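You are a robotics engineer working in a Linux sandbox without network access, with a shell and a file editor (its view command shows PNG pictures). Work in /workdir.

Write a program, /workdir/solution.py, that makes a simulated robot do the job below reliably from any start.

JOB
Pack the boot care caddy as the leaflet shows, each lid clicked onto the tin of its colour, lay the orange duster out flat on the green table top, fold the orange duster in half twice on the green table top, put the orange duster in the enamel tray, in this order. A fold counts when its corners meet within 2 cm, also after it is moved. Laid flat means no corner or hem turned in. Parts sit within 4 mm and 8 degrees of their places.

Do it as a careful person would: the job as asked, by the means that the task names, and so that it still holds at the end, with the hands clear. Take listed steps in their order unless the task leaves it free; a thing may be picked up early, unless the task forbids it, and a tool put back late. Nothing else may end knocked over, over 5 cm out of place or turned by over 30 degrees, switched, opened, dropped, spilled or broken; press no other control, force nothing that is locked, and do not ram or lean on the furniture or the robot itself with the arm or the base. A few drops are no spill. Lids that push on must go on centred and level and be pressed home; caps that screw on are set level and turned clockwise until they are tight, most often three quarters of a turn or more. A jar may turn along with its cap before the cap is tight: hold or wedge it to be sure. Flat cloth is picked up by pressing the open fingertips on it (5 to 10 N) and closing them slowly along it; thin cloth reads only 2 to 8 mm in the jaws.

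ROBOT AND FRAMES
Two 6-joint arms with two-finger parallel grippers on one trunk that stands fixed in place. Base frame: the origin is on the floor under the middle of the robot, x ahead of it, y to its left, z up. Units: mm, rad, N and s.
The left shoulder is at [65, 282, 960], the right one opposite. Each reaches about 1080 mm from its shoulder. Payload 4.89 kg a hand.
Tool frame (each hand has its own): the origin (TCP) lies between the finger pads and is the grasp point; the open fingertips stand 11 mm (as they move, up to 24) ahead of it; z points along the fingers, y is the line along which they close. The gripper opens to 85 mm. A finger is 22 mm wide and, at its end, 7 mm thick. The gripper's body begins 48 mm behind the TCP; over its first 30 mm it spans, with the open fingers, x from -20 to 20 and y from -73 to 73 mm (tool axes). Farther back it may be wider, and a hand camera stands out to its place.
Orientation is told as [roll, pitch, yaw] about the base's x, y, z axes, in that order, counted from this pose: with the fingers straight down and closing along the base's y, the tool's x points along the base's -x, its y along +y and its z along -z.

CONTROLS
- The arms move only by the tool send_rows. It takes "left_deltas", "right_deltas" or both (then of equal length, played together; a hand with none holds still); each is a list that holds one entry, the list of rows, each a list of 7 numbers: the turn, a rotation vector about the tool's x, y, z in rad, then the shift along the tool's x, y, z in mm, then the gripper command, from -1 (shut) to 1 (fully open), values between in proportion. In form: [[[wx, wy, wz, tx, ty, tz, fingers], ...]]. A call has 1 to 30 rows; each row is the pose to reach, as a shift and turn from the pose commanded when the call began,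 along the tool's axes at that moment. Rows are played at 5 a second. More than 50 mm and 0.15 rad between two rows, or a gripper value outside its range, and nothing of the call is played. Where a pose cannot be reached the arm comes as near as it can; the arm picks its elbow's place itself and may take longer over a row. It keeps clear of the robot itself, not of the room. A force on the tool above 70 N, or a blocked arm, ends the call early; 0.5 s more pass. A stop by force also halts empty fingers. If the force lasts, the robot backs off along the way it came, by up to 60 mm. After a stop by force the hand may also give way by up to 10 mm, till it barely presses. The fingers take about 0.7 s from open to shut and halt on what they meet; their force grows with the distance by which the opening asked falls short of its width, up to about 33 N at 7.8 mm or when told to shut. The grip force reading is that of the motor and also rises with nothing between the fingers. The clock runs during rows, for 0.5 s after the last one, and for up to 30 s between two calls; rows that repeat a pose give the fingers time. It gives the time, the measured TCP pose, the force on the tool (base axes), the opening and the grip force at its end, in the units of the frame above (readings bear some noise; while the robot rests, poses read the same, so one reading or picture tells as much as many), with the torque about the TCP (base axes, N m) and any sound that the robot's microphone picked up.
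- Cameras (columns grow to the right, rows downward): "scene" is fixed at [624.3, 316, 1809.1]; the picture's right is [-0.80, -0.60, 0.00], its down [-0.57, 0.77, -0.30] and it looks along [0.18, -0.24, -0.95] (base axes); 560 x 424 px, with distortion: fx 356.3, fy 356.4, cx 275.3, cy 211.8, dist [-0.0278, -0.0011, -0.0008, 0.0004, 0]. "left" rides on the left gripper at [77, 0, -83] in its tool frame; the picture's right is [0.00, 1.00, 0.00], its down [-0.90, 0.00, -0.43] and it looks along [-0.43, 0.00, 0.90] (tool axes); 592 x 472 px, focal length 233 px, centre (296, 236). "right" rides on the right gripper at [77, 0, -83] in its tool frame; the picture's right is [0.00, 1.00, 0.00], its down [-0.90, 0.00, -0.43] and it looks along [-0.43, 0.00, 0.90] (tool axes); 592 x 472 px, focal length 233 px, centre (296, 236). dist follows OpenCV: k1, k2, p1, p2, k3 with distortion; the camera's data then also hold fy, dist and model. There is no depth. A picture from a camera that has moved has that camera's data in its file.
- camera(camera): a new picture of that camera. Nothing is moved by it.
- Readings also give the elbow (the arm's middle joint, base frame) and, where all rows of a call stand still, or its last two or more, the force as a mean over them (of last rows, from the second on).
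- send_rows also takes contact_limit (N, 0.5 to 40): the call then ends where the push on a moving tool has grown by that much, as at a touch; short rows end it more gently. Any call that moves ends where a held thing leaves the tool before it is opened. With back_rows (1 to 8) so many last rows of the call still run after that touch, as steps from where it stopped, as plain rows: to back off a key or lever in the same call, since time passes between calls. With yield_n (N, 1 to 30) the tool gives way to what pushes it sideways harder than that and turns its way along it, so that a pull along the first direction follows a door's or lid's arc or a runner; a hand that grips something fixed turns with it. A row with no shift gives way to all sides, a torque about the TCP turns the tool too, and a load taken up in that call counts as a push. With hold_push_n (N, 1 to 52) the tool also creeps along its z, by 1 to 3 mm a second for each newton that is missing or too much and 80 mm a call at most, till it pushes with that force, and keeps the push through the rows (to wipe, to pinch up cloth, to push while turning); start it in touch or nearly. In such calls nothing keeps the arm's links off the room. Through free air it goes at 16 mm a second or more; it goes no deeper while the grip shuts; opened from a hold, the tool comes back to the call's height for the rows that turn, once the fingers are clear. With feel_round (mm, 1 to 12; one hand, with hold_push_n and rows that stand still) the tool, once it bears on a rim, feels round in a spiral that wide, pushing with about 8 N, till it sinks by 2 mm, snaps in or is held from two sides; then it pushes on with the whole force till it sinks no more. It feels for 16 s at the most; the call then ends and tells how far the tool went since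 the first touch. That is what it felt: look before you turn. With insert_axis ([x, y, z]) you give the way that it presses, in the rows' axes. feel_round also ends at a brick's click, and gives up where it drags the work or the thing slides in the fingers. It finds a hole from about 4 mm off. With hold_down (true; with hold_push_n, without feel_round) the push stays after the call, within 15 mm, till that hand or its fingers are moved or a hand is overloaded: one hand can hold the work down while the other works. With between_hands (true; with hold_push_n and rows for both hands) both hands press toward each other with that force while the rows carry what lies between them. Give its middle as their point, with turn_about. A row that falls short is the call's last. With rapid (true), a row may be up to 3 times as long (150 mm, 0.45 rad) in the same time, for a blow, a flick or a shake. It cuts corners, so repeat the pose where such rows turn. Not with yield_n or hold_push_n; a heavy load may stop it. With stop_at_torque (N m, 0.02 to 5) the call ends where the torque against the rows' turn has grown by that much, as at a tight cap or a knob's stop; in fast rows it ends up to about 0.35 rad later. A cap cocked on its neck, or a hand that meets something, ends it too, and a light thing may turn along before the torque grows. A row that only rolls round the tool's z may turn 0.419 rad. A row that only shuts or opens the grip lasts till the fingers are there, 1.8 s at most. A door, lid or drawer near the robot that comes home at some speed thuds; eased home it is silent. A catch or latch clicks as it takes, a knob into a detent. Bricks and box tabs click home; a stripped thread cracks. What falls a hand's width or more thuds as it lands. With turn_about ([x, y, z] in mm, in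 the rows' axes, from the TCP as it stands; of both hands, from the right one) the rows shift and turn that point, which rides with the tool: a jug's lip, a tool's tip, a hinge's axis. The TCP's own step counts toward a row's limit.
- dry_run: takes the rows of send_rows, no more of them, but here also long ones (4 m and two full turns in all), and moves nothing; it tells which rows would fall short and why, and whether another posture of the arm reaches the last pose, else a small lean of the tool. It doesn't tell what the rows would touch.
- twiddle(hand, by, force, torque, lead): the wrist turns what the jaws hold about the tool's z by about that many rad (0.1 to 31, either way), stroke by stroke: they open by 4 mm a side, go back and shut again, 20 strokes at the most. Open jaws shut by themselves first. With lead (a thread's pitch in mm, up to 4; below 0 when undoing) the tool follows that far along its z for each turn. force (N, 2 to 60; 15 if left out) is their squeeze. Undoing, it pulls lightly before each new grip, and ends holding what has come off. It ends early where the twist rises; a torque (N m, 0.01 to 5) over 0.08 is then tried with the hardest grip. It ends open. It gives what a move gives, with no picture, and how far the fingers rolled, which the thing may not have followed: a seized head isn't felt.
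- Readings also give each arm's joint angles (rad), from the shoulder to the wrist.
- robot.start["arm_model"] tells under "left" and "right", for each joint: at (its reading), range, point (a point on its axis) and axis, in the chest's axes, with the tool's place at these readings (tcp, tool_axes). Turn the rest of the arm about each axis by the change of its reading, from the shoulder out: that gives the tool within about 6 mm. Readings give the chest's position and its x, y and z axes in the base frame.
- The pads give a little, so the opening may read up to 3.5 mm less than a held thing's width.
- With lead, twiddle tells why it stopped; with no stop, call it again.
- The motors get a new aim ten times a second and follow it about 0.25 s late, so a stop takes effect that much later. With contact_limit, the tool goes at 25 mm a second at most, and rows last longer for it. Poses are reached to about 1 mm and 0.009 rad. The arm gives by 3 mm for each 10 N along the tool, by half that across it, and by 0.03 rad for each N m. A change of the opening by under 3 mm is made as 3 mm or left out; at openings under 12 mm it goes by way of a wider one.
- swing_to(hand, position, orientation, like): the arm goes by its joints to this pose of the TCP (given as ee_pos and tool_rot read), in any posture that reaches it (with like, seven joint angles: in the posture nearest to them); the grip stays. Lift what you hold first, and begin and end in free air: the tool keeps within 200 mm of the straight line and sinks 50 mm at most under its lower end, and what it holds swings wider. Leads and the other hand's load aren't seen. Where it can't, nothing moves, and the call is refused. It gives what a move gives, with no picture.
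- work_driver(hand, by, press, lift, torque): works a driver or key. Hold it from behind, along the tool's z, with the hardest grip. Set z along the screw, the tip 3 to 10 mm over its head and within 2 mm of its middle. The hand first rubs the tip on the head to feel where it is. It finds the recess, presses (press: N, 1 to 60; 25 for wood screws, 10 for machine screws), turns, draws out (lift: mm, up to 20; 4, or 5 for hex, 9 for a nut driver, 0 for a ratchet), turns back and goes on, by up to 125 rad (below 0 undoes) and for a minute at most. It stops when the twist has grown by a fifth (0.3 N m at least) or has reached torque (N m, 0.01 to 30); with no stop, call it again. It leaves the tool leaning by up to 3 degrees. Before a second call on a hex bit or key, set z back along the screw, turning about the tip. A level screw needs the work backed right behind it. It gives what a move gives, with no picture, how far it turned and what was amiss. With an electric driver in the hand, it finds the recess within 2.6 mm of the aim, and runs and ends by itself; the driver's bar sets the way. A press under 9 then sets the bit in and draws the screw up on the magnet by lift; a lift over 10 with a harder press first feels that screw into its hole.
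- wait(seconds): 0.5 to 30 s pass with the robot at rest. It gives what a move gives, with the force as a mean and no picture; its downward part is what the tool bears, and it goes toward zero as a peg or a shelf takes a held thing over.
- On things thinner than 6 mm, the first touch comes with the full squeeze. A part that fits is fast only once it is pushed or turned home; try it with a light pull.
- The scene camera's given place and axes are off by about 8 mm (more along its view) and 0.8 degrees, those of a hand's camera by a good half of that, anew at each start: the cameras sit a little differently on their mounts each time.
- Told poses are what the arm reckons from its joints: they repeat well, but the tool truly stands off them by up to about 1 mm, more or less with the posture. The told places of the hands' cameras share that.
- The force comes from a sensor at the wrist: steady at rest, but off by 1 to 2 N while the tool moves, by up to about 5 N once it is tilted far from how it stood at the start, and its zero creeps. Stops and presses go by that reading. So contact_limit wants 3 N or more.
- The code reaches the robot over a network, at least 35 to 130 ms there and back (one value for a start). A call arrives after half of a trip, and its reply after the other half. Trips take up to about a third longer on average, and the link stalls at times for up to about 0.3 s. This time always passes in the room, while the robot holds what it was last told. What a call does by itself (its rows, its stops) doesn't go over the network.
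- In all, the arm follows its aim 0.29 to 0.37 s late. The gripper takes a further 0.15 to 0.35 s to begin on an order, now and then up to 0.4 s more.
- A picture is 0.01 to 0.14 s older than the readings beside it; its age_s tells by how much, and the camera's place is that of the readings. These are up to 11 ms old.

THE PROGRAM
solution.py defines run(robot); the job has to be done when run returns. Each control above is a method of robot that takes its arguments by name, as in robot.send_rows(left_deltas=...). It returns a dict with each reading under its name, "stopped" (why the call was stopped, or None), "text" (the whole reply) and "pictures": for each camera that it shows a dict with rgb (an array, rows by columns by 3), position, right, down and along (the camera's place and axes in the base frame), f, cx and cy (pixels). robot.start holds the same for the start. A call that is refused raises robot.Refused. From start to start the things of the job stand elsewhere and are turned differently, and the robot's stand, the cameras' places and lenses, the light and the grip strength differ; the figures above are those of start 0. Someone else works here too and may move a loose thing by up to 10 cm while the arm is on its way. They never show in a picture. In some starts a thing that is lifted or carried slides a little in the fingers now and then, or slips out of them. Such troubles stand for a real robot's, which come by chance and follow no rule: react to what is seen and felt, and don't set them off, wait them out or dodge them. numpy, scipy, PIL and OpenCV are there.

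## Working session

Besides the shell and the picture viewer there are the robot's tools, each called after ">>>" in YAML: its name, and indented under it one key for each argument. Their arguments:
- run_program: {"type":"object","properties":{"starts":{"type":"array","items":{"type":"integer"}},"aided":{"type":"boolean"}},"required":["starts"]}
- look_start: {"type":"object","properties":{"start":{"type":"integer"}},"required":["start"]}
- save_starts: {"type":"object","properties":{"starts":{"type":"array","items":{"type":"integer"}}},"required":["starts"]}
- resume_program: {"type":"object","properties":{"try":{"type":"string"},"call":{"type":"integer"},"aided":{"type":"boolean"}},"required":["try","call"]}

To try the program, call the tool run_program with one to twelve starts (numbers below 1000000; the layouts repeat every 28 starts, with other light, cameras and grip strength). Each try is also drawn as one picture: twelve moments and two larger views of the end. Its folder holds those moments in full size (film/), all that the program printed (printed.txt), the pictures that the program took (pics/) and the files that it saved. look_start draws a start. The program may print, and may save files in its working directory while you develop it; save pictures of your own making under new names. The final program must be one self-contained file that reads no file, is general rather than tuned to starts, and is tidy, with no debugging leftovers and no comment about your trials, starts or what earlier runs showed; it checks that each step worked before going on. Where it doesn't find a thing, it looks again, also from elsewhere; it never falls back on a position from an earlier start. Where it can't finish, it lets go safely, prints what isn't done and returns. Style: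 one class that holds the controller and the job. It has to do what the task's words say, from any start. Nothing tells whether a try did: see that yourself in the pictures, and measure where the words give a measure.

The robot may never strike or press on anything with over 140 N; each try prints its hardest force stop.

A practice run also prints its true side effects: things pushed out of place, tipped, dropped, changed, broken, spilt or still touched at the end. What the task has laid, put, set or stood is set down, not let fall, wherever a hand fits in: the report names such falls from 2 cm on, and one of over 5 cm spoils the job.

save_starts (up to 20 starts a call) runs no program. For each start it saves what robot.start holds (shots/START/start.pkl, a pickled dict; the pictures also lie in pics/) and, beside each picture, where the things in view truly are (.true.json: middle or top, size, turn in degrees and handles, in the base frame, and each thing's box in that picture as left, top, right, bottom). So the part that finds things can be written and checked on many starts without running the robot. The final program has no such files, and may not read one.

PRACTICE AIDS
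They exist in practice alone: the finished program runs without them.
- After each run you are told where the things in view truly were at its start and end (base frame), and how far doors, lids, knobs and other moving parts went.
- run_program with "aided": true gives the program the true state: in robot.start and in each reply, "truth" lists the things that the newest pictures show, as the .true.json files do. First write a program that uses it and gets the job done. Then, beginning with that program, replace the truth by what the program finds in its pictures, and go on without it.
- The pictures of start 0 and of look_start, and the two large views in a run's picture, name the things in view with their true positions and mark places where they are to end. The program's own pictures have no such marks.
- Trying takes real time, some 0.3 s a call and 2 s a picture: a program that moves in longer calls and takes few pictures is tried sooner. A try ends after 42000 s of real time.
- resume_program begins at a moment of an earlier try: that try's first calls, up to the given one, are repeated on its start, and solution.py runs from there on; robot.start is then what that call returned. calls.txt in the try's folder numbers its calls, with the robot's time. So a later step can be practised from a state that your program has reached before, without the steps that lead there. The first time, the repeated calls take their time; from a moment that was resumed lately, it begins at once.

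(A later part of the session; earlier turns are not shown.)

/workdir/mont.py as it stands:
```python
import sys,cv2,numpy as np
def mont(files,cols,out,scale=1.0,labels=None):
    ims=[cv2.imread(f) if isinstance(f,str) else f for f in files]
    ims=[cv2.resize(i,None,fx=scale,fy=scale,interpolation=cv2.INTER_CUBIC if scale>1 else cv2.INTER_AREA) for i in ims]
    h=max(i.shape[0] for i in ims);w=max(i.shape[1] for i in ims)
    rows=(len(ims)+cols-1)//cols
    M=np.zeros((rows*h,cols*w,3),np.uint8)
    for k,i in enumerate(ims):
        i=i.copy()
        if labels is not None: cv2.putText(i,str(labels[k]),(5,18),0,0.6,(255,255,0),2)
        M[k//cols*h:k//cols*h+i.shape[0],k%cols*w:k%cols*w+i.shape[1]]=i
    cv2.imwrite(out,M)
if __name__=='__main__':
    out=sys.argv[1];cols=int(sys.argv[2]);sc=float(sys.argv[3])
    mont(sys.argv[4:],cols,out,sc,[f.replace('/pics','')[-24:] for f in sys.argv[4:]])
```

>>> run_program:
  starts: [0,5,6,16,26,27]
  aided: true

```text
start 0: the program ran to its end; ended at 224 s after 126 calls; force stops 0; side effects: none; picture: runs/007_start0/film.png
truly, at the start (base frame, mm): boot care caddy middle [956.0, 351.0, 753.0], turned -92.0 degrees; black polish tin middle [733.0, 222.0, 757.0], turned 140.0 degrees; red polish tin middle [790.0, 25.0, 757.0], turned -13.0 degrees; green polish tin middle [745.0, 407.0, 757.0], turned 74.0 degrees; black shoe brush middle [941.0, 154.0, 757.0], turned -108.0 degrees; yellow shoe brush middle [823.0, 306.0, 757.0], turned -99.0 degrees; leather oil bottle middle [871.0, 130.0, 777.0], turned -4.0 degrees; black tin lid middle [667.0, 135.0, 746.0], turned -94.0 degrees; red tin lid middle [646.0, 439.0, 746.0], turned 39.0 degrees; green tin lid middle [693.0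, 322.0, 746.0], turned -125.0 degrees; orange duster middle [941.0, -319.0, 763.0], its own corners [[997.0, -248.0, 744.0], [1008.0, -305.0, 750.0], [828.0, -340.0, 741.0], [893.0, -220.0, 747.0]], 28% lying open; green table top top [850.0, -210.0, 740.0], turned -90.0 degrees; tray top [726.0, -229.0, 744.0], turned -95.0 degrees; enamel tray middle [726.0, -229.0, 752.0], turned -95.0 degrees
truly, at the end (base frame, mm): boot care caddy middle [956.0, 351.0, 753.0], turned -92.0 degrees; black polish tin middle [981.0, 441.0, 769.0], turned 145.0 degrees; red polish tin middle [979.0, 373.0, 769.0], turned 12.0 degrees; green polish tin middle [978.0, 306.0, 769.0], turned 67.0 degrees; black shoe brush middle [923.0, 411.0, 769.0], turned -93.0 degrees; yellow shoe brush middle [919.0, 291.0, 769.0], turned -92.0 degrees; leather oil bottle middle [1031.0, 248.0, 754.0], turned 174.0 degrees; black tin lid middle [981.0, 441.0, 783.0], turned -52.0 degrees; red tin lid middle [979.0, 373.0, 783.0], turned 13.0 degrees; green tin lid middle [978.0, 306.0, 783.0], turned -85.0 degrees; orange duster middle [941.0, -319.0, 763.0], its own corners [[997.0, -248.0, 744.0], [1008.0, -305.0, 750.0], [828.0, -340.0, 741.0], [893.0, -220.0, 747.0]], 28% lying open; green table top top [850.0, -210.0, 740.0], turned -90.0 degrees; tray top [726.0, -229.0, 744.0], turned -95.0 degrees; leaflet middle [1165.0, 236.0, 873.0], turned -98.0 degrees
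h 0 hold [ 0.   0.  43.4] room 18.5 5.5 roll 0.0 w 28.1 err [ 0.8 -1.2  0. ] yaw -0.1 tilt 0.0/0 @92
 94 t=163 r=394  inhand black brush ('sup 0.97 shown 0.48 d [-2.4  0.  -0.5] 7.3', 'err [0.6 4.1 0.4] yaw -0.1 tilt 7.3/2 @94', 'exp', 'err [ 0.4 -0.5  0. ] yaw -0.1 tilt 0.4/2 @94')
 94 t=163 r=394  caddy ('sup 0.98 shown 0.24', 'err [ 0.7 -0.8  0. ] yaw -0.0 tilt 0.0/0 @94')
 96 t=165 r=400 above black brush F [ 0.1  0.2 -0.1] w 28.1
   [97 t=166.7] stopped in row 1 (left hand): the force on the tool changed by as much as was asked; the commanded pose now lies on the row's line, as far along as the tool got
 97 t=167 r=405 touch black brush [-0.1  0.3  6.1] F [0.4 0.3 1.5] w 28.1
 99 t=169 r=411 done black brush F [ 0.3 -0.1 -0.2] w 36.9
104 t=177 r=426 TOOK yellow brush pitch 0 hold [ 0.   0.  43.4] room 39.9 3.8 roll 0.0 w 28.1 err [ 0.6 -0.8  0. ] yaw -0.0 tilt 0.0/0 @104
106 t=179 r=432  inhand yellow brush ('sup 0.95 shown 0.54 d [ 1.2  0.  -1.2] 1.8', 'err [-0.5 -1.7  1. ] yaw 0.2 tilt 1.6/0 @106', 'exp', 'err [-0.5 -1.  -0.2] yaw 0.2 tilt 0.2/0 @106')
106 t=179 r=432  caddy ('sup 0.99 shown 0.27', 'err [ 0.6 -0.7  0. ] yaw -0.1 tilt 0.0/0 @106')
108 t=181 r=437 above yellow brush F [-0.2 -0.2  0. ] w 28.1
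   [109 t=182.9] stopped in row 1 (left hand): the force on the tool changed by as much as was asked; the commanded pose now lies on the row's line, as far along as the tool got
109 t=183 r=442 touch yellow brush [-0.2 -0.6  2.3] F [-0.1  0.5  1.3] w 28.1
111 t=186 r=447 done yellow brush F [-0.4  0.3  0.2] w 35.0
116 t=196 r=467 TOOK oil bottle pitch 5 hold [-1.6  0.  52.3] room 68.2 7.1 roll 0.0 w 27.7 err [ 0.3 -0.6 -0.5] yaw 0.0 tilt 0.0/0 @116
118 t=198 r=475  inhand oil bottle ('sup 0.72 shown 0.67 d [-0.9  0.   0.1] -3.1', 'err [-0.7 -1.2 -0.4] yaw 0.0 tilt 3.3/1 @118', 'exp', 'err [ 0.5 -1.1 -0.3] yaw 0.0 tilt 0.2/1 @118')
118 t=198 r=475  caddy ('sup 0.85 shown 0.44', 'err [ 0.1 -1.2  0. ] yaw -0.1 tilt 0.0/0 @118')
120 t=200 r=482 above oil bottle F [ 0.4  0.  -0.6] w 27.7
   [121 t=201.7] stopped in row 1 (left hand): the force on the tool changed by as much as was asked; the commanded pose now lies on the row's line, as far along as the tool got
121 t=202 r=486 touch oil bottle [-7.3  2.  14.3] F [0.2 0.5 1.6] w 27.7
   [122 t=219.1] the left tool went since the first touch: [0.7, -0.5, -0.2]
122 t=219 r=550 felt oil bottle [-6.5  1.6 14.1] F [ 2.3 -1.7  6.3] w 27.7
124 t=222 r=559 done oil bottle F [ 0.3  0.  -0.4] w 37.6
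packed True

start 5: the program ran to its end; ended at 78 s after 45 calls; force stops 0; side effects: none; picture: runs/007_start5/film.png
truly, at the start (base frame, mm): boot care caddy middle [938.0, 215.0, 753.0], turned 73.0 degrees; black polish tin middle [746.0, 290.0, 757.0], turned -97.0 degrees; red polish tin middle [728.0, -14.0, 757.0], turned 120.0 degrees; green polish tin middle [732.0, 379.0, 757.0], turned 156.0 degrees; black shoe brush middle [768.0, 139.0, 757.0], turned -50.0 degrees; yellow shoe brush middle [800.0, 382.0, 757.0], turned -90.0 degrees; leather oil bottle middle [851.0, 22.0, 777.0], turned 72.0 degrees; black tin lid middle [658.0, 172.0, 746.0], turned 114.0 degrees; red tin lid middle [639.0, 391.0, 746.0], turned -63.0 degrees; green tin lid middle [643.0, 258.0, 746.0], turned -88.0 degrees; orange duster middle [930.0, -335.0, 761.0], its own corners [[1000.0, -268.0, 744.0], [1018.0, -326.0, 747.0], [843.0, -330.0, 741.0], [859.0, -253.0, 742.0]], 26% lying open; green table top top [850.0, -260.0, 740.0], turned -90.0 degrees; tray top [729.0, -257.0, 744.0], turned -106.0 degrees; enamel tray middle [729.0, -257.0, 752.0], turned -106.0 degrees
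truly, at the end (base frame, mm): boot care caddy middle [938.0, 215.0, 753.0], turned 73.0 degrees; black polish tin middle [889.0, 133.0, 769.0], turned -108.0 degrees; red polish tin middle [728.0, -14.0, 757.0], turned 120.0 degrees; green polish tin middle [732.0, 379.0, 757.0], turned 156.0 degrees; black shoe brush middle [768.0, 139.0, 757.0], turned -50.0 degrees; yellow shoe brush middle [800.0, 382.0, 757.0], turned -90.0 degrees; leather oil bottle middle [851.0, 22.0, 777.0], turned 72.0 degrees; black tin lid middle [658.0, 172.0, 746.0], turned 114.0 degrees; red tin lid middle [639.0, 391.0, 746.0], turned -63.0 degrees; green tin lid middle [643.0, 258.0, 746.0], turned -88.0 degrees; orange duster middle [930.0, -335.0, 761.0], its own corners [[1000.0, -268.0, 744.0], [1018.0, -326.0, 747.0], [843.0, -330.0, 741.0], [859.0, -253.0, 742.0]], 26% lying open; green table top top [850.0, -260.0, 740.0], turned -90.0 degrees; tray top [729.0, -257.0, 744.0], turned -106.0 degrees; leaflet middle [1151.0, 203.0, 873.0], turned -89.0 degrees
 31 t=47 r=106 mount {'right': array([ 1.1, -3.1,  1.5, -0.7,  4.2, -2.4])} (array([100. ,   1.3,   0. ]), array([-441. ,  580.1]), array([ 899.9, 1100.1]))
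     wooden caddy err [ 0.7 -0.1  0. ] yaw -0.1 tilt 0.0/0 @31
     black tin err [-0.3 -0.6  0. ] yaw 0.0 tilt 0.0/0 @31
     red tin err [0.6 0.2 0. ] yaw 0.0 tilt 0.0/0 @31
     green tin err [ 0.9 -1.5  0. ] yaw 0.0 tilt 0.0/0 @31
     black lid err [0.6 0.9 0. ] yaw 0.0 tilt 0.0/0 @31
     red lid err [-0.3  0.6  0. ] yaw 0.0 tilt 0.0/0 @31
     green lid err [0.5 1.  0. ] yaw 0.0 tilt 0.0/0 @31
     black brush err [ 1.1 -0.2  0. ] yaw -0.1 tilt 0.0/0 @31
     yellow brush err [0.5 1.  0. ] yaw 0.2 tilt 0.0/0 @31
     oil bottle err [0.3 0.4 0.5] yaw 0.0 tilt 0.0/0 @31
 36 t=66 r=133 TOOK black tin pitch 20 hold [-5.2  0.  41.9] room 25.8 4.9 roll 0.0 w 49.5 err [ 0.6 -0.7  0. ] yaw 0.0 tilt 0.0/0 @36
 38 t=69 r=142  inhand black tin ('sup 0.62 shown 0.68 d [-0.8  0.   1.5] -0.0', 'err [ 1.3  0.1 -0.7] yaw 0.0 tilt 0.2/0 @38', 'exp', 'err [ 0.2 -0.4  0.4] yaw 0.0 tilt 0.2/0 @38')
 38 t=69 r=142  caddy ('sup 0.93 shown 0.60', 'err [0.5 0.1 0. ] yaw -0.1 tilt 0.0/0 @38')
 40 t=71 r=146 above black tin F [-0.6 -0.1 -0.7] w 49.5
 41 t=73 r=150 touch black tin [ 0.4  0.3 -0.6] F [0.5 0.4 3.4] w 49.5
 43 t=76 r=154 done black tin F [-0.1 -0.4  0.4] w 58.8
 43 t=76 r=155 TOOK red tin None err [0.6 0.2 0. ] yaw 0.0 tilt 0.0/0 @43
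 43 t=76 r=155 TOOK red tin None err [0.6 0.2 0. ] yaw 0.0 tilt 0.0/0 @43
 43 t=76 r=155 TOOK red tin None err [0.6 0.2 0. ] yaw 0.0 tilt 0.0/0 @43
packed False

start 6: the program ran to its end; ended at 220 s after 133 calls; force stops 0; side effects: none; picture: runs/007_start6/film.png
truly, at the start (base frame, mm): boot care caddy middle [951.0, 167.0, 753.0], turned 83.0 degrees; black polish tin middle [698.0, 277.0, 757.0], turned -80.0 degrees; red polish tin middle [826.0, 33.0, 757.0], turned -124.0 degrees; green polish tin middle [746.0, 374.0, 757.0], turned -90.0 degrees; black shoe brush middle [802.0, 203.0, 757.0], turned -180.0 degrees; yellow shoe brush middle [844.0, 305.0, 757.0], turned -92.0 degrees; leather oil bottle middle [701.0, 87.0, 777.0], turned -108.0 degrees; black tin lid middle [664.0, 168.0, 746.0], turned -132.0 degrees; red tin lid middle [658.0, 378.0, 746.0], turned -15.0 degrees; green tin lid middle [619.0, 299.0, 746.0], turned 3.0 degrees; orange duster middle [952.0, -366.0, 761.0], its own corners [[1065.0, -326.0, 744.0], [1039.0, -361.0, 744.0], [842.0, -380.0, 741.0], [888.0, -263.0, 744.0]], 32% lying open; green table top top [850.0, -260.0, 740.0], turned -90.0 degrees; tray top [738.0, -353.0, 744.0], turned -104.0 degrees; enamel tray middle [738.0, -353.0, 752.0], turned -104.0 degrees
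truly, at the end (base frame, mm): boot care caddy middle [951.0, 167.0, 753.0], turned 83.0 degrees; black polish tin middle [918.0, 78.0, 769.0], turned -94.0 degrees; red polish tin middle [926.0, 147.0, 769.0], turned -130.0 degrees; green polish tin middle [934.0, 213.0, 769.0], turned -102.0 degrees; black shoe brush middle [977.0, 102.0, 769.0], turned -96.0 degrees; yellow shoe brush middle [993.0, 226.0, 769.0], turned -96.0 degrees; leather oil bottle middle [941.0, 272.0, 789.0], turned -36.0 degrees; black tin lid middle [918.0, 78.0, 783.0], turned -134.0 degrees; red tin lid middle [926.0, 147.0, 783.0], turned -128.0 degrees; green tin lid middle [934.0, 213.0, 783.0], turned 38.0 degrees; orange duster middle [952.0, -366.0, 761.0], its own corners [[1065.0, -326.0, 744.0], [1039.0, -361.0, 744.0], [842.0, -380.0, 741.0], [888.0, -263.0, 744.0]], 32% lying open; green table top top [850.0, -260.0, 740.0], turned -90.0 degrees; tray top [738.0, -353.0, 744.0], turned -104.0 degrees; leaflet middle [1142.0, 183.0, 873.0], turned -91.0 degrees; enamel tray middle [738.0, -353.0, 752.0], turned -104.0 degrees
.2] yaw 0.1 tilt 9.2/9 @94', 'exp', 'err [ 0.3  2.4 -0.1] yaw -0.2 tilt 9.0/9 @94')
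 94 t=166 r=385  caddy None
 96 t=168 r=389  inhand black brush ('sup 0.86 shown 0.62 d [ 0.3  0.  -0.2] 0.4', 'err [-0.1  1.1 -4. ] yaw 0.5 tilt 9.1/9 @96', 'exp', 'err [-0.   1.2 -4.2] yaw 0.6 tilt 9.1/9 @96')
 96 t=168 r=389  caddy None
 98 t=169 r=393  inhand black brush ('sup 0.81 shown 0.62 d [ 1.4  0.  -1.3] 2.4', 'err [-0.2  1.2 -2.6] yaw 0.0 tilt 9.6/9 @98', 'exp', 'err [ 0.1  1.3 -4.3] yaw 0.4 tilt 9.3/9 @98')
 98 t=169 r=394  caddy None
100 t=172 r=400 above black brush F [-1.  -0.4  0.3] w 27.9
101 t=173 r=403 touch black brush [0.2 0.3 0. ] F [-1.8  0.2  5.8] w 27.9
103 t=176 r=409 done black brush F [-1.2 -0.8  0.2] w 32.9
108 t=184 r=423 TOOK yellow brush pitch 0 hold [24.   0.  43.4] room 37.3 2.2 roll -7.5 w 27.9 err [-0.2  0.2  0. ] yaw 0.6 tilt 0.0/0 @108
110 t=186 r=430  inhand yellow brush ('sup 0.92 shown 0.61 d [ 0.6 -0.  -0.6] 3.1', 'err [0.  0.5 0.9] yaw -0.2 tilt 8.0/7 @110', 'exp', 'err [0.  0.2 0.3] yaw 0.2 tilt 7.2/7 @110')
110 t=186 r=430  caddy None
112 t=188 r=435  inhand yellow brush ('sup 0.77 shown 0.59 d [ 0.4 -0.  -0.5] 0.8', 'err [-0.9  0.4  0.5] yaw 0.2 tilt 7.6/8 @112', 'exp', 'err [-0.8  0.5 -0. ] yaw 0.3 tilt 7.6/8 @112')
112 t=188 r=435  caddy None
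114 t=190 r=440  inhand yellow brush ('sup 0.97 shown 0.61 d [-0.4 -0.   0.5] -0.7', 'err [0.1 0.1 0.3] yaw 0.3 tilt 7.4/8 @114', 'exp', 'err [ 0.  -0.1  0.8] yaw 0.2 tilt 7.4/8 @114')
114 t=190 r=440  caddy None
116 t=192 r=445 above yellow brush F [ 0.   0.4 -0.2] w 27.9
   [117 t=194.0] stopped in row 1 (left hand): the force on the tool changed by as much as was asked; the commanded pose now lies on the row's line, as far along as the tool got
117 t=194 r=449 touch yellow brush [ 0.  -0.1  3.3] F [0.3 0.3 0.6] w 27.9
119 t=196 r=455 done yellow brush F [-0.1  0.5 -0.5] w 32.9
124 t=206 r=475 TOOK oil bottle pitch 0 hold [ 0.   0.  51.4] room 357.4 13.5 roll 0.0 w 27.6 err [ 1.1 -0.1  0.5] yaw 0.0 tilt 0.0/0 @124
126 t=210 r=483  inhand oil bottle ('sup 0.65 shown 0.65 d [-0.4 -0.   0.9] -1.2', 'err [-0.1  1.  -1. ] yaw 0.0 tilt 1.2/0 @126', 'exp', 'err [ 0.1  1.3 -0.1] yaw 0.0 tilt 0.1/0 @126')
126 t=210 r=483  caddy ('sup 0.97 shown 0.24', 'err [0.4 0.1 0. ] yaw 0.2 tilt 0.0/0 @126')
128 t=212 r=489 above oil bottle F [0.  0.3 0. ] w 27.6
129 t=214 r=494 touch oil bottle [ 0.2  0.5 -0.9] F [-0.7  1.   3.4] w 27.6
131 t=216 r=499 done oil bottle F [-0.1  0.4 -0.2] w 37.5
packed True

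start 16: the program ran to its end; ended at 260 s after 178 calls; force stops 0; side effects: none; picture: runs/007_start16/film.png
truly, at the start (base frame, mm): boot care caddy middle [390.0, 502.0, 753.0], turned 174.0 degrees; black polish tin middle [329.0, 377.0, 757.0], turned -131.0 degrees; red polish tin middle [705.0, 268.0, 757.0], turned -172.0 degrees; green polish tin middle [361.0, 247.0, 757.0], turned -103.0 degrees; black shoe brush middle [572.0, 257.0, 757.0], turned 99.0 degrees; yellow shoe brush middle [359.0, 309.0, 757.0], turned -3.0 degrees; leather oil bottle middle [648.0, 386.0, 777.0], turned -17.0 degrees; black tin lid middle [447.0, 171.0, 746.0], turned -31.0 degrees; red tin lid middle [318.0, 157.0, 746.0], turned 13.0 degrees; green tin lid middle [472.0, 321.0, 746.0], turned -122.0 degrees; orange duster middle [1020.0, 445.0, 762.0], its own corners [[944.0, 520.0, 744.0], [1028.0, 547.0, 751.0], [1024.0, 371.0, 762.0], [937.0, 374.0, 745.0]], 25% lying open; green table top top [960.0, 350.0, 740.0], turned 0.0 degrees; tray top [923.0, 227.0, 744.0], turned 7.0 degrees; leaflet middle [495.0, 684.0, 873.0], turned 0.0 degrees
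truly, at the end (base frame, mm): boot care caddy middle [388.0, 502.0, 753.0], turned 174.0 degrees; black polish tin middle [476.0, 470.0, 769.0], turned -125.0 degrees; red polish tin middle [409.0, 477.0, 769.0], turned -145.0 degrees; green polish tin middle [340.0, 484.0, 769.0], turned -5.0 degrees; black shoe brush middle [452.0, 531.0, 769.0], turned 174.0 degrees; yellow shoe brush middle [359.0, 309.0, 757.0], turned -3.0 degrees; leather oil bottle middle [648.0, 386.0, 777.0], turned -17.0 degrees; black tin lid middle [476.0, 470.0, 784.0], turned 6.0 degrees; red tin lid middle [407.0, 477.0, 787.0], turned 65.0 degrees; green tin lid middle [340.0, 484.0, 783.0], turned -84.0 degrees; orange duster middle [1020.0, 445.0, 762.0], its own corners [[944.0, 520.0, 744.0], [1028.0, 547.0, 751.0], [1024.0, 371.0, 762.0], [937.0, 374.0, 745.0]], 25% lying open; green table top top [960.0, 350.0, 740.0], turned 0.0 degrees; tray top [923.0, 227.0, 744.0], turned 7.0 degrees; leaflet middle [495.0, 684.0, 873.0], turned 0.0 degrees

 75 t=129 r=320  inhand red lid ('sup 0.83 shown 1.00 d [-3.  -0.   2.4] -0.5', 'err [ 2.3  1.3 -2.9] yaw 0.0 tilt 0.6/0 @75', 'exp', 'err [-0.3 -0.2 -0.5] yaw 0.0 tilt 0.2/0 @75')
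 75 t=129 r=320  caddy ('sup 0.89 shown 0.60', 'err [-1.6  0.7  0. ] yaw -0.1 tilt 0.0/0 @75')
 77 t=132 r=326 above red lid F [ 0.1 -0.3  0.4] w 56.9
   [78 t=133.0] stopped in row 1 (left hand): the force on the tool changed by as much as was asked; the commanded pose now lies on the row's line, as far along as the tool got
 78 t=133 r=331 touch red lid [ 0.4 -0.3  1.2] F [ 0.  -0.7  0.4] w 56.9
 79 t=135 r=341 pressed red lid [  1.   -0.5 -16.9] F [-6.6 -5.1 50.1] w 56.4
 82 t=140 r=353 done red lid F [ 0.5  0.1 -0.1] w 66.5
 87 t=148 r=368 TOOK green lid pitch 0 hold [ 0.  0. 22.] room 41.0 6.0 roll 0.0 w 56.4 err [-0.7 -0.6  0. ] yaw 0.0 tilt 0.0/0 @87
 89 t=151 r=376  inhand green lid ('sup 0.95 shown 1.00 d [-2.  -0.  -0.2] 0.0', 'err [ 1.3  1.  -1.5] yaw 0.0 tilt 0.1/0 @89', 'exp', 'err [-0.2 -0.3 -1.7] yaw 0.0 tilt 0.1/0 @89')
 89 t=151 r=376  caddy ('sup 0.97 shown 0.47', 'err [-1.2  0.3  0. ] yaw -0.1 tilt 0.0/0 @89')
 91 t=153 r=383 above green lid F [ 0.6 -0.6  0.2] w 56.4
 92 t=155 r=387 touch green lid [ 0.7  0.3 -1.4] F [1.1 0.  2.7] w 56.4
   [93 t=157.0] heard: snap
 93 t=157 r=397 pressed green lid [  1.2   0.4 -14.3] F [-3.3 -4.9 48.9] w 56.4
 96 t=162 r=412 done green lid F [-0.3 -0.5  0.5] w 66.0
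101 t=171 r=429 TOOK black brush pitch 0 hold [ 0.   0.  43.4] room 238.6 5.5 roll 0.0 w 28.1 err [-1.   4.9  0. ] yaw -0.3 tilt 0.0/0 @101
103 t=175 r=438  inhand black brush ('sup 0.86 shown 0.55 d [-4.5 -0.   1.1] 0.1', 'err [-0.5  0.1 -1.6] yaw 0.2 tilt 0.3/0 @103', 'exp', 'err [-5.   0.5 -0.5] yaw 0.2 tilt 0.3/0 @103')
103 t=175 r=438  caddy ('sup 0.94 shown 0.23', 'err [-1.   0.5  0. ] yaw -0.2 tilt 0.0/0 @103')
105 t=177 r=444 above black brush F [ 0.8 -0.2 -0.6] w 28.1
   [106 t=178.8] stopped in row 1 (left hand): the force on the tool changed by as much as was asked; the commanded pose now lies on the row's line, as far along as the tool got
106 t=179 r=449 touch black brush [-0.4  0.1 -1.1] F [ 0.2 -0.8  0.3] w 28.1
108 t=181 r=455 done black brush F [ 0.2 -0.2  0.2] w 37.2
128 t=206 r=507 TOOK yellow brush None err [ 135.3 -223.4    0. ] yaw 1.6 tilt 0.0/0 @128
152 t=231 r=560 TOOK yellow brush None err [ 131.8 -222.6    0. ] yaw 2.8 tilt 0.0/0 @152
176 t=256 r=618 TOOK yellow brush None err [ 131.5 -228.1    0. ] yaw 10.7 tilt 0.0/0 @176
packed False

start 26: the program ran to its end; ended at 230 s after 144 calls; force stops 0; side effects: none; picture: runs/007_start26/film.png
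truly, at the start (base frame, mm): boot care caddy middle [447.0, 510.0, 753.0], turned -149.0 degrees; black polish tin middle [256.0, 471.0, 757.0], turned 92.0 degrees; red polish tin middle [417.0, 298.0, 757.0], turned 1.0 degrees; green polish tin middle [250.0, 324.0, 757.0], turned -26.0 degrees; black shoe brush middle [545.0, 334.0, 757.0], turned 164.0 degrees; yellow shoe brush middle [367.0, 368.0, 757.0], turned 179.0 degrees; leather oil bottle middle [335.0, 318.0, 777.0], turned 123.0 degrees; black tin lid middle [524.0, 222.0, 746.0], turned 120.0 degrees; red tin lid middle [269.0, 226.0, 746.0], turned 165.0 degrees; green tin lid middle [410.0, 211.0, 746.0], turned 18.0 degrees; orange duster middle [970.0, 499.0, 764.0], its own corners [[906.0, 569.0, 744.0], [968.0, 591.0, 744.0], [960.0, 415.0, 760.0], [877.0, 482.0, 744.0]], 26% lying open; green table top top [910.0, 400.0, 740.0], turned 0.0 degrees; tray top [957.0, 314.0, 744.0], turned 0.0 degrees; leaflet middle [445.0, 734.0, 873.0], turned 0.0 degrees
truly, at the end (base frame, mm): boot care caddy middle [447.0, 510.0, 753.0], turned -149.0 degrees; black polish tin middle [536.0, 539.0, 769.0], turned 75.0 degrees; black shoe brush middle [483.0, 573.0, 769.0], turned -149.0 degrees; yellow shoe brush middle [377.0, 509.0, 769.0], turned -149.0 degrees; leather oil bottle middle [370.0, 438.0, 789.0], turned 142.0 degrees; black tin lid middle [536.0, 539.0, 784.0], turned 164.0 degrees; red tin lid middle [478.0, 505.0, 784.0], turned -149.0 degrees; green tin lid middle [421.0, 468.0, 783.0], turned 58.0 degrees; orange duster middle [970.0, 499.0, 764.0], its own corners [[906.0, 569.0, 744.0], [968.0, 591.0, 744.0], [960.0, 415.0, 760.0], [877.0, 482.0, 744.0]], 26% lying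 open; green table top top [910.0, 400.0, 740.0], turned 0.0 degrees; tray top [957.0, 314.0, 744.0], turned 0.0 degrees; leaflet middle [445.0, 734.0, 873.0], turned 0.0 degrees
.0 tilt 2.6/0 @109', 'exp', 'err [-2.8 -1.7  0.1] yaw -0.0 tilt 0.1/0 @109')
109 t=183 r=433  caddy ('sup 0.81 shown 0.22', 'err [-1.3  0.3  0. ] yaw -0.4 tilt 0.0/0 @109')
111 t=186 r=439 above black brush F [ 0.3 -0.2 -0.9] w 28.1
   [112 t=187.6] stopped in row 1 (left hand): the force on the tool changed by as much as was asked; the commanded pose now lies on the row's line, as far along as the tool got
112 t=188 r=445 touch black brush [-0.5 -0.3 -1.3] F [-0.2 -0.7  1.1] w 28.1
114 t=190 r=450 done black brush F [ 0.6  0.4 -0.9] w 37.3
119 t=198 r=466 TOOK yellow brush pitch 0 hold [ 0.   0.  43.4] room 2.4 3.8 roll 0.0 w 28.1 err [-0.9  0.4  0. ] yaw -0.3 tilt 0.0/0 @119
121 t=200 r=474  inhand yellow brush ('sup 0.97 shown 0.55 d [1.7 0.  0.5] 2.3', 'err [-1.2 -0.7  2.6] yaw -0.4 tilt 2.3/0 @121', 'exp', 'err [-0.3 -0.2  3.1] yaw -0.4 tilt 0.1/0 @121')
121 t=200 r=474  caddy ('sup 0.85 shown 0.28', 'err [-1.4  0.1  0. ] yaw 0.3 tilt 0.0/0 @121')
123 t=203 r=480 above yellow brush F [ 0.1  0.8 -0.5] w 28.1
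   [124 t=204.4] stopped in row 1 (left hand): the force on the tool changed by as much as was asked; the commanded pose now lies on the row's line, as far along as the tool got
124 t=204 r=485 touch yellow brush [0.4 0.3 2.6] F [-0.2  0.4 -0.2] w 28.1
126 t=207 r=490 done yellow brush F [ 0.7 -0.2 -0.5] w 35.3
131 t=215 r=506 TOOK oil bottle pitch 0 hold [ 0.   0.  51.4] room 56.5 13.5 roll 0.0 w 28.1 err [-0.4 -0.  -0.5] yaw 0.0 tilt 0.0/0 @131
133 t=217 r=513  inhand oil bottle ('sup 0.65 shown 0.64 d [-0.8  0.  -0.2] -2.1', 'err [-0.9 -0.5  1. ] yaw 0.0 tilt 2.1/1 @133', 'exp', 'err [-0.4 -0.2  0.8] yaw 0.0 tilt 0.1/1 @133')
133 t=217 r=513  caddy None
135 t=219 r=518  inhand oil bottle ('sup 0.61 shown 0.64 d [-0.2 -0.  -0. ] 0.1', 'err [-0.5  0.1  0.7] yaw 0.0 tilt 0.3/2 @135', 'exp', 'err [-0.8 -0.   0.7] yaw 0.0 tilt 0.2/2 @135')
135 t=219 r=518  caddy None
137 t=220 r=523  inhand oil bottle ('sup 0.68 shown 0.65 d [ 0.2  0.  -0.4] -0.2', 'err [-1.2 -1.   1. ] yaw 0.0 tilt 0.3/2 @137', 'exp', 'err [-0.9 -0.8  0.6] yaw 0.0 tilt 0.4/2 @137')
137 t=220 r=523  caddy None
139 t=223 r=530 above oil bottle F [ 0.2 -0.1 -0.9] w 28.1
   [140 t=224.7] stopped in row 1 (left hand): the force on the tool changed by as much as was asked; the commanded pose now lies on the row's line, as far along as the tool got
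140 t=225 r=536 touch oil bottle [-0.5 -0.2  1.3] F [ 0.7  0.4 -0.2] w 28.1
142 t=227 r=543 done oil bottle F [0.5 0.3 0.2] w 38.0
packed True

start 27: the program ran to its end; ended at 232 s after 134 calls; force stops 0; side effects: none; picture: runs/007_start27/film.png
truly, at the start (base frame, mm): boot care caddy middle [917.0, 233.0, 753.0], turned -90.0 degrees; black polish tin middle [768.0, -29.0, 757.0], turned 169.0 degrees; red polish tin middle [740.0, 207.0, 757.0], turned -159.0 degrees; green polish tin middle [735.0, 313.0, 757.0], turned 91.0 degrees; black shoe brush middle [773.0, 71.0, 757.0], turned -56.0 degrees; yellow shoe brush middle [820.0, 317.0, 757.0], turned -83.0 degrees; leather oil bottle middle [1016.0, 191.0, 777.0], turned 70.0 degrees; black tin lid middle [683.0, 118.0, 746.0], turned -80.0 degrees; red tin lid middle [654.0, 345.0, 746.0], turned -91.0 degrees; green tin lid middle [662.0, 243.0, 746.0], turned -94.0 degrees; orange duster middle [942.0, -393.0, 763.0], its own corners [[1008.0, -317.0, 750.0], [1019.0, -372.0, 747.0], [852.0, -396.0, 741.0], [883.0, -293.0, 744.0]], 29% lying open; green table top top [850.0, -310.0, 740.0], turned -90.0 degrees; tray top [725.0, -390.0, 744.0], turned -91.0 degrees; enamel tray middle [725.0, -390.0, 752.0], turned -91.0 degrees; rusty toothed disc middle [880.0, -640.0, 746.0], turned -90.0 degrees; roller wing nut middle [790.0, -775.0, 883.0], turned -90.0 degrees
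truly, at the end (base frame, mm): boot care caddy middle [919.0, 231.0, 753.0], turned -91.0 degrees; black polish tin middle [942.0, 323.0, 769.0], turned -164.0 degrees; red polish tin middle [942.0, 255.0, 769.0], turned -152.0 degrees; green polish tin middle [940.0, 187.0, 769.0], turned 86.0 degrees; black shoe brush middle [885.0, 294.0, 769.0], turned 89.0 degrees; yellow shoe brush middle [882.0, 168.0, 769.0], turned -91.0 degrees; leather oil bottle middle [939.0, 128.0, 789.0], turned -8.0 degrees; black tin lid middle [942.0, 323.0, 783.0], turned -63.0 degrees; red tin lid middle [942.0, 256.0, 784.0], turned -136.0 degrees; green tin lid middle [940.0, 187.0, 783.0], turned -138.0 degrees; orange duster middle [942.0, -393.0, 763.0], its own corners [[1008.0, -317.0, 750.0], [1019.0, -372.0, 747.0], [852.0, -396.0, 741.0], [883.0, -293.0, 744.0]], 29% lying open; green table top top [850.0, -310.0, 740.0], turned -90.0 degrees; tray top [725.0, -390.0, 744.0], turned -91.0 degrees; leaflet middle [1160.0, 95.0, 873.0], turned -92.0 degrees; enamel tray middle [725.0, -390.0, 752.0], turned -91.0 degrees
. ] yaw -0.3 tilt 0.0/0 @94')
 96 t=157 r=361 above black brush F [-0.2  0.   0. ] w 28.1
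   [97 t=158.7] stopped in row 1 (left hand): the force on the tool changed by as much as was asked; the commanded pose now lies on the row's line, as far along as the tool got
 97 t=159 r=365 touch black brush [-0.1 -0.6  0.1] F [-0.2 -0.1  1.4] w 28.1
 99 t=161 r=370 done black brush F [-0.3  0.1  0.1] w 36.8
108 t=179 r=401 TOOK yellow brush pitch 0 hold [ 0.   0.  43.4] room 7.7 3.8 roll 0.0 w 28.1 err [0.4 0.1 0. ] yaw 0.2 tilt 0.0/0 @108
110 t=181 r=406  inhand yellow brush ('sup 0.96 shown 0.55 d [ 1.9 -0.  -2. ] 1.9', 'err [0.6 0.3 1.6] yaw -0.0 tilt 1.8/0 @110', 'exp', 'err [ 0.5 -1.1 -0.4] yaw -0.0 tilt 0.2/0 @110')
110 t=181 r=406  caddy None
112 t=183 r=409  inhand yellow brush ('sup 0.93 shown 0.54 d [ 0.6 -0.   0.3] -0.8', 'err [0.5 1.8 1.2] yaw 0.5 tilt 0.8/2 @112', 'exp', 'err [0.5 0.9 1.5] yaw 0.5 tilt 0.2/2 @112')
112 t=183 r=409  caddy None
114 t=184 r=414  inhand yellow brush ('sup 0.91 shown 0.55 d [-0.4  0.  -0.3] 1.4', 'err [0.1 1.  1.3] yaw 0.5 tilt 1.7/1 @114', 'exp', 'err [0.1 1.7 0.9] yaw 0.5 tilt 0.5/1 @114')
114 t=184 r=414  caddy None
116 t=186 r=420 above yellow brush F [-0.1 -0.4 -0.5] w 28.1
   [117 t=187.9] stopped in row 1 (left hand): the force on the tool changed by as much as was asked; the commanded pose now lies on the row's line, as far along as the tool got
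117 t=188 r=423 touch yellow brush [-0.3 -0.5  2.5] F [-0.2 -0.4 -0.2] w 28.1
119 t=191 r=429 done yellow brush F [-0.2 -0.4 -0.5] w 34.8
124 t=200 r=448 TOOK oil bottle pitch 20 hold [-6.2  0.  53.7] room 25.3 13.4 roll 0.0 w 28.1 err [ 1.4 -0.5  0.5] yaw 0.0 tilt 0.0/0 @124
126 t=204 r=459  inhand oil bottle ('sup 0.78 shown 0.69 d [-0.7  0.  -0.1] -4.2', 'err [ 0.5 -0.3  0.1] yaw 0.0 tilt 4.1/1 @126', 'exp', 'err [ 0.9 -2.4 -0.2] yaw 0.0 tilt 0.2/1 @126')
126 t=204 r=459  caddy ('sup 0.92 shown 0.21', 'err [ 0.5 -1.8  0. ] yaw -0.1 tilt 0.0/0 @126')
128 t=206 r=466 above oil bottle F [-0.4 -0.7 -0.8] w 28.1
   [129 t=207.6] stopped in row 1 (left hand): the force on the tool changed by as much as was asked; the commanded pose now lies on the row's line, as far along as the tool got
129 t=208 r=469 touch oil bottle [ 0.4  0.5 12.9] F [-0.2 -0.9 -1.1] w 28.1
   [130 t=225.8] the left tool went since the first touch: [0.0, 0.0, -1.1]
130 t=226 r=518 felt oil bottle [-0.  0.  0.] F [-3.3 -6.5  7.7] w 28.1
132 t=229 r=524 done oil bottle F [-0.5 -0.6 -0.3] w 38.0
packed True
```

```bash
cd /workdir; for s in 0 6 16 26 27; do echo "== $s"; grep -E "mount|heard|pressed|short|can|block" runs/007_start$s/printed.txt | cut -c1-170; done; for s in 0 16 27; do echo == $s; grep -E "inhand .* (tin|lid)" runs/007_start$s/printed.txt | sed "s/yaw 0.0//g; s/'//g" | cut -c12-170; done
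```

```text
== 0
  9 t=16 r=50 mount {'left': array([ 3.9, -0. , -5.1,  2.4, -3.8, -3.7])} (array([100.,  -0.,   0.]), array([-500.,  585.]), array([ 890., 1105.]))
   [56 t=101.5] heard: snap
 56 t=102 r=243 pressed black lid [  2.4   0.1 -16.1] F [-4.7  1.1 46.5] w 55.5
   [70 t=125.4] heard: snap
 70 t=125 r=306 pressed red lid [  2.2   1.2 -16.6] F [-6.8  3.6 41.2] w 55.5
   [84 t=148.1] heard: snap
 84 t=148 r=362 pressed green lid [  1.3   0.5 -15.7] F [-5.   4.2 44.7] w 56.2
== 6
  9 t=16 r=51 mount {'left': array([ 2.1,  1.6,  1.3,  1.4,  2.4, -5.4])} (array([100.,  -0.,   0.]), array([-470.,  585.]), array([ 890., 1105.]))
   [56 t=100.5] heard: snap
 56 t=100 r=228 pressed black lid [  1.9  -0.6 -17.4] F [-6.1  3.5 47.2] w 56.4
   [70 t=126.7] heard: snap
 70 t=127 r=292 pressed red lid [  1.7  -1.2 -17.5] F [-2.9 -1.7 43.8] w 56.1
   [84 t=149.7] heard: snap
 84 t=150 r=348 pressed green lid [  1.2   0.2 -17. ] F [-8.   3.4 45.4] w 56.4
== 16
  9 t=15 r=45 mount {'left': array([ 1.3, -0.2, -0. , -3.2,  0.3, -2.6])} (array([  0., 100.,   0.]), array([250.,  90.]), array([1350.,  610.]))
 65 t=112 r=279 pressed black lid [  1.3   0.5 -15.7] F [-6.7 -0.5 49.2] w 56.4
 79 t=135 r=341 pressed red lid [  1.   -0.5 -16.9] F [-6.6 -5.1 50.1] w 56.4
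   [93 t=157.0] heard: snap
 93 t=157 r=397 pressed green lid [  1.2   0.4 -14.3] F [-3.3 -4.9 48.9] w 56.4
== 26
 15 t=27 r=66 mount {'left': array([-2.3,  0.2,  3.6,  4.6,  0.9,  2.8])} (array([  0., 100.,   0.]), array([195., 135.]), array([1565.,  655.]))
 62 t=111 r=250 pressed black lid [  0.5  -0.  -14.8] F [-7.6 -3.  48.4] w 56.1
 76 t=134 r=315 pressed red lid [ 0.4  1.  -2.7] F [-10.3  -3.8  49.3] w 56.4
   [90 t=156.9] heard: snap
 90 t=157 r=376 pressed green lid [  1.5   0.1 -14.9] F [-2.7 -3.6 48.8] w 55.4
== 27
  9 t=15 r=49 mount {'left': array([ 1.8,  2.6, -3.7, -0.7,  2.5,  4. ])} (array([100.,  -0.,   0.]), array([-390.,  585.]), array([ 890., 1105.]))
   [56 t=95.1] heard: snap
 56 t=95 r=211 pressed black lid [  1.7  -0.4 -15.2] F [-8.6 -0.7 49.1] w 56.3
 70 t=117 r=263 pressed red lid [  1.3  -0.1 -15.4] F [-9.   1.7 48.2] w 56.3
   [84 t=138.5] heard: snap
 84 t=138 r=318 pressed green lid [  0.2  -0.2 -14.7] F [-9.2  0.1 49.5] w 56.3
== 0
98  inhand black tin (sup 0.93 shown 0.67 d [-0.4  0.   0.8] 0.1, err [ 1.  -0.6 -0.9]  tilt 0.5/1 @16, exp, err [ 0.5 -0.6 -0.2]  tilt 0.4/1 @16)
141  inhand red tin (sup 0.92 shown 0.66 d [-0.5 -0.   1.5] -2.1, err [-0.3 -0.4  0.1]  tilt 2.4/3 @28, exp, err [-0.3 -0.4  1.6]  tilt 0.4/3 @28)
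181  inhand green tin (sup 0.99 shown 0.62 d [-1.3  0.   1.9] -1.1, err [ 1.2 -1.2 -1.6]  tilt 1.2/0 @40, exp, err [ 0.1 -1.3  0.1]  tilt 0.1/0 @40)
225  inhand black lid (sup 1.00 shown 1.00 d [-1.8  0.   2.2] 0.5, err [ 1.7 -0.2 -2.1]  tilt 0.2/0 @52, exp, err [-0.1 -1.1 -0.1]  tilt 0.3/0 @52)
=286  inhand red lid (sup 1.00 shown 1.00 d [-2.2  0.   2.7] 0.4, err [ 1.8  0.6 -2.3]  tilt 0.5/0 @66, exp, err [-0.1 -0.9  0.3]  tilt 0.1/0 @66)
=342  inhand green lid (sup 1.00 shown 1.00 d [-2.  -0.   1.7] 0.2, err [ 1.9  0.6 -2.1]  tilt 0.2/0 @80, exp, err [ 0.2 -0.8 -0.6]  tilt 0.3/0 @80)
== 16
110  inhand black tin (sup 0.76 shown 0.67 d [-1.   0.   0.7] -0.0, err [ 0.6  0.4 -0.8]  tilt 0.3/0 @25, exp, err [-0.3 -0.1 -0.2]  tilt 0.2/0 @25)
165  inhand red tin (sup 0.78 shown 0.70 d [-2.1  0.   2. ] -0.4, err [ 1.9  0.8 -1.4]  tilt 0.4/0 @37, exp, err [ 0.2 -0.2  0.5]  tilt 0.0/0 @37)
216  inhand green tin (sup 0.96 shown 0.58 d [-0.4 -0.   0.9] -0.2, err [-0.5  0.1 -0.2]  tilt 0.3/1 @49, exp, err [-0.8 -0.1  0.7]  tilt 0.2/1 @49)
=260  inhand black lid (sup 0.87 shown 1.00 d [-1.6  0.   1.2] 0.6, err [ 1.4  1.1 -1.8]  tilt 0.6/0 @61, exp, err [-0.1  0.3 -0.6]  tilt 0.0/0 @61)
=320  inhand red lid (sup 0.83 shown 1.00 d [-3.  -0.   2.4] -0.5, err [ 2.3  1.3 -2.9]  tilt 0.6/0 @75, exp, err [-0.3 -0.2 -0.5]  tilt 0.2/0 @75)
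=376  inhand green lid (sup 0.95 shown 1.00 d [-2.  -0.  -0.2] 0.0, err [ 1.3  1.  -1.5]  tilt 0.1/0 @89, exp, err [-0.2 -0.3 -1.7]  tilt 0.1/0 @89)
== 27
90  inhand black tin (sup 0.95 shown 0.65 d [-0.1  0.   0.5] 0.2, err [ 0.3 -0.8 -0.3]  tilt 0.1/0 @16, exp, err [ 0.1 -0.8  0.1]  tilt 0.1/0 @16)
122  inhand red tin (sup 0.95 shown 0.66 d [-0.1 -0.   0.7] 0.2, err [-0.2 -0.9  0.3]  tilt 0.1/0 @28, exp, err [-0.4 -0.9  1. ]  tilt 0.3/0 @28)
158  inhand green tin (sup 1.00 shown 0.62 d [-1.  -0.   1.4] -0.8, err [ 0.9 -0.3 -1.1]  tilt 0.7/0 @40, exp, err [ 0.1 -0.2  0.3]  tilt 0.1/0 @40)
196  inhand black lid (sup 1.00 shown 1.00 d [-1.6  0.   2.1] 0.3, err [ 2.3  0.1 -2. ]  tilt 0.4/0 @52, exp, err [ 0.7 -0.   0.1]  tilt 0.2/0 @52)
=245  inhand red lid (sup 1.00 shown 1.00 d [-2.4 -0.   2.4] -0.4, err [ 2.  -2.4 -1.6]  tilt 0.3/0 @66, exp, err [ 0.3 -0.8  0.8]  tilt 0.2/0 @66)
=300  inhand green lid (sup 1.00 shown 1.00 d [-1.2 -0.   2. ] 0.6, err [ 1.7 -2.  -2.4]  tilt 1.0/1 @80, exp, err [ 0.8 -1.2 -0.3]  tilt 0.4/1 @80)
```

```bash
cd /workdir; R=runs/007_start; python3 mont.py v/a.png 3 1.0 ${R}0/pics/118_left.png ${R}0/pics/094_left.png ${R}6/pics/094_left.png ${R}16/pics/075_left.png ${R}26/pics/133_left.png ${R}27/pics/110_left.png; ls ${R}16/pics | tail -40 | grep png | tr '\n' ' '; grep -n "yellow" ${R}16/printed.txt | head -3
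```

```text
168_left.png 170_left.png 173_left.png 175_left.png 177_left.png 179_left.png 181_left.png 183_left.png 186_left.png 188_left.png 190_left.png 192_left.png 194_left.png 196_left.png 199_left.png 201_left.png 203_left.png 205_left.png 207_left.png 209_left.png 10:     yellow brush err [0.2 0.3 0. ] yaw -0.1 tilt 0.0/0 @9
64:128 t=206 r=507 TOOK yellow brush None err [ 135.3 -223.4    0. ] yaw 1.6 tilt 0.0/0 @128
65:152 t=231 r=560 TOOK yellow brush None err [ 131.8 -222.6    0. ] yaw 2.8 tilt 0.0/0 @152[ WARN:0@0.007] global loadsave.cpp:275 findDecoder imread_('runs/007_start0/pics/118_left.png'): can't open/read file: check file path/integrity
[ WARN:0@0.007] global loadsave.cpp:275 findDecoder imread_('runs/007_start0/pics/094_left.png'): can't open/read file: check file path/integrity
[ WARN:0@0.007] global loadsave.cpp:275 findDecoder imread_('runs/007_start6/pics/094_left.png'): can't open/read file: check file path/integrity
[ WARN:0@0.007] global loadsave.cpp:275 findDecoder imread_('runs/007_start16/pics/075_left.png'): can't open/read file: check file path/integrity
[ WARN:0@0.007] global loadsave.cpp:275 findDecoder imread_('runs/007_start26/pics/133_left.png'): can't open/read file: check file path/integrity
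Traceback (most recent call last):
  File "/workdir/mont.py", line 15, in <module>
    mont(sys.argv[4:],cols,out,sc,[f.replace('/pics','')[-24:] for f in sys.argv[4:]])
    ~~~~^^^^^^^^^^^^^^^^^^^^^^^^^^^^^^^^^^^^^^^^^^^^^^^^^^^^^^^^^^^^^^^^^^^^^^^^^^^^^^
  File "/workdir/mont.py", line 4, in mont
    ims=[cv2.resize(i,None,fx=scale,fy=scale,interpolation=cv2.INTER_CUBIC if scale>1 else cv2.INTER_AREA) for i in ims]
         ~~~~~~~~~~^^^^^^^^^^^^^^^^^^^^^^^^^^^^^^^^^^^^^^^^^^^^^^^^^^^^^^^^^^^^^^^^^^^^^^^^^^^^^^^^^^^^^^^
cv2.error: OpenCV(4.12.0) /io/opencv/modules/imgproc/src/resize.cpp:4208: error: (-215:Assertion failed) !ssize.empty() in function 'resize'
```

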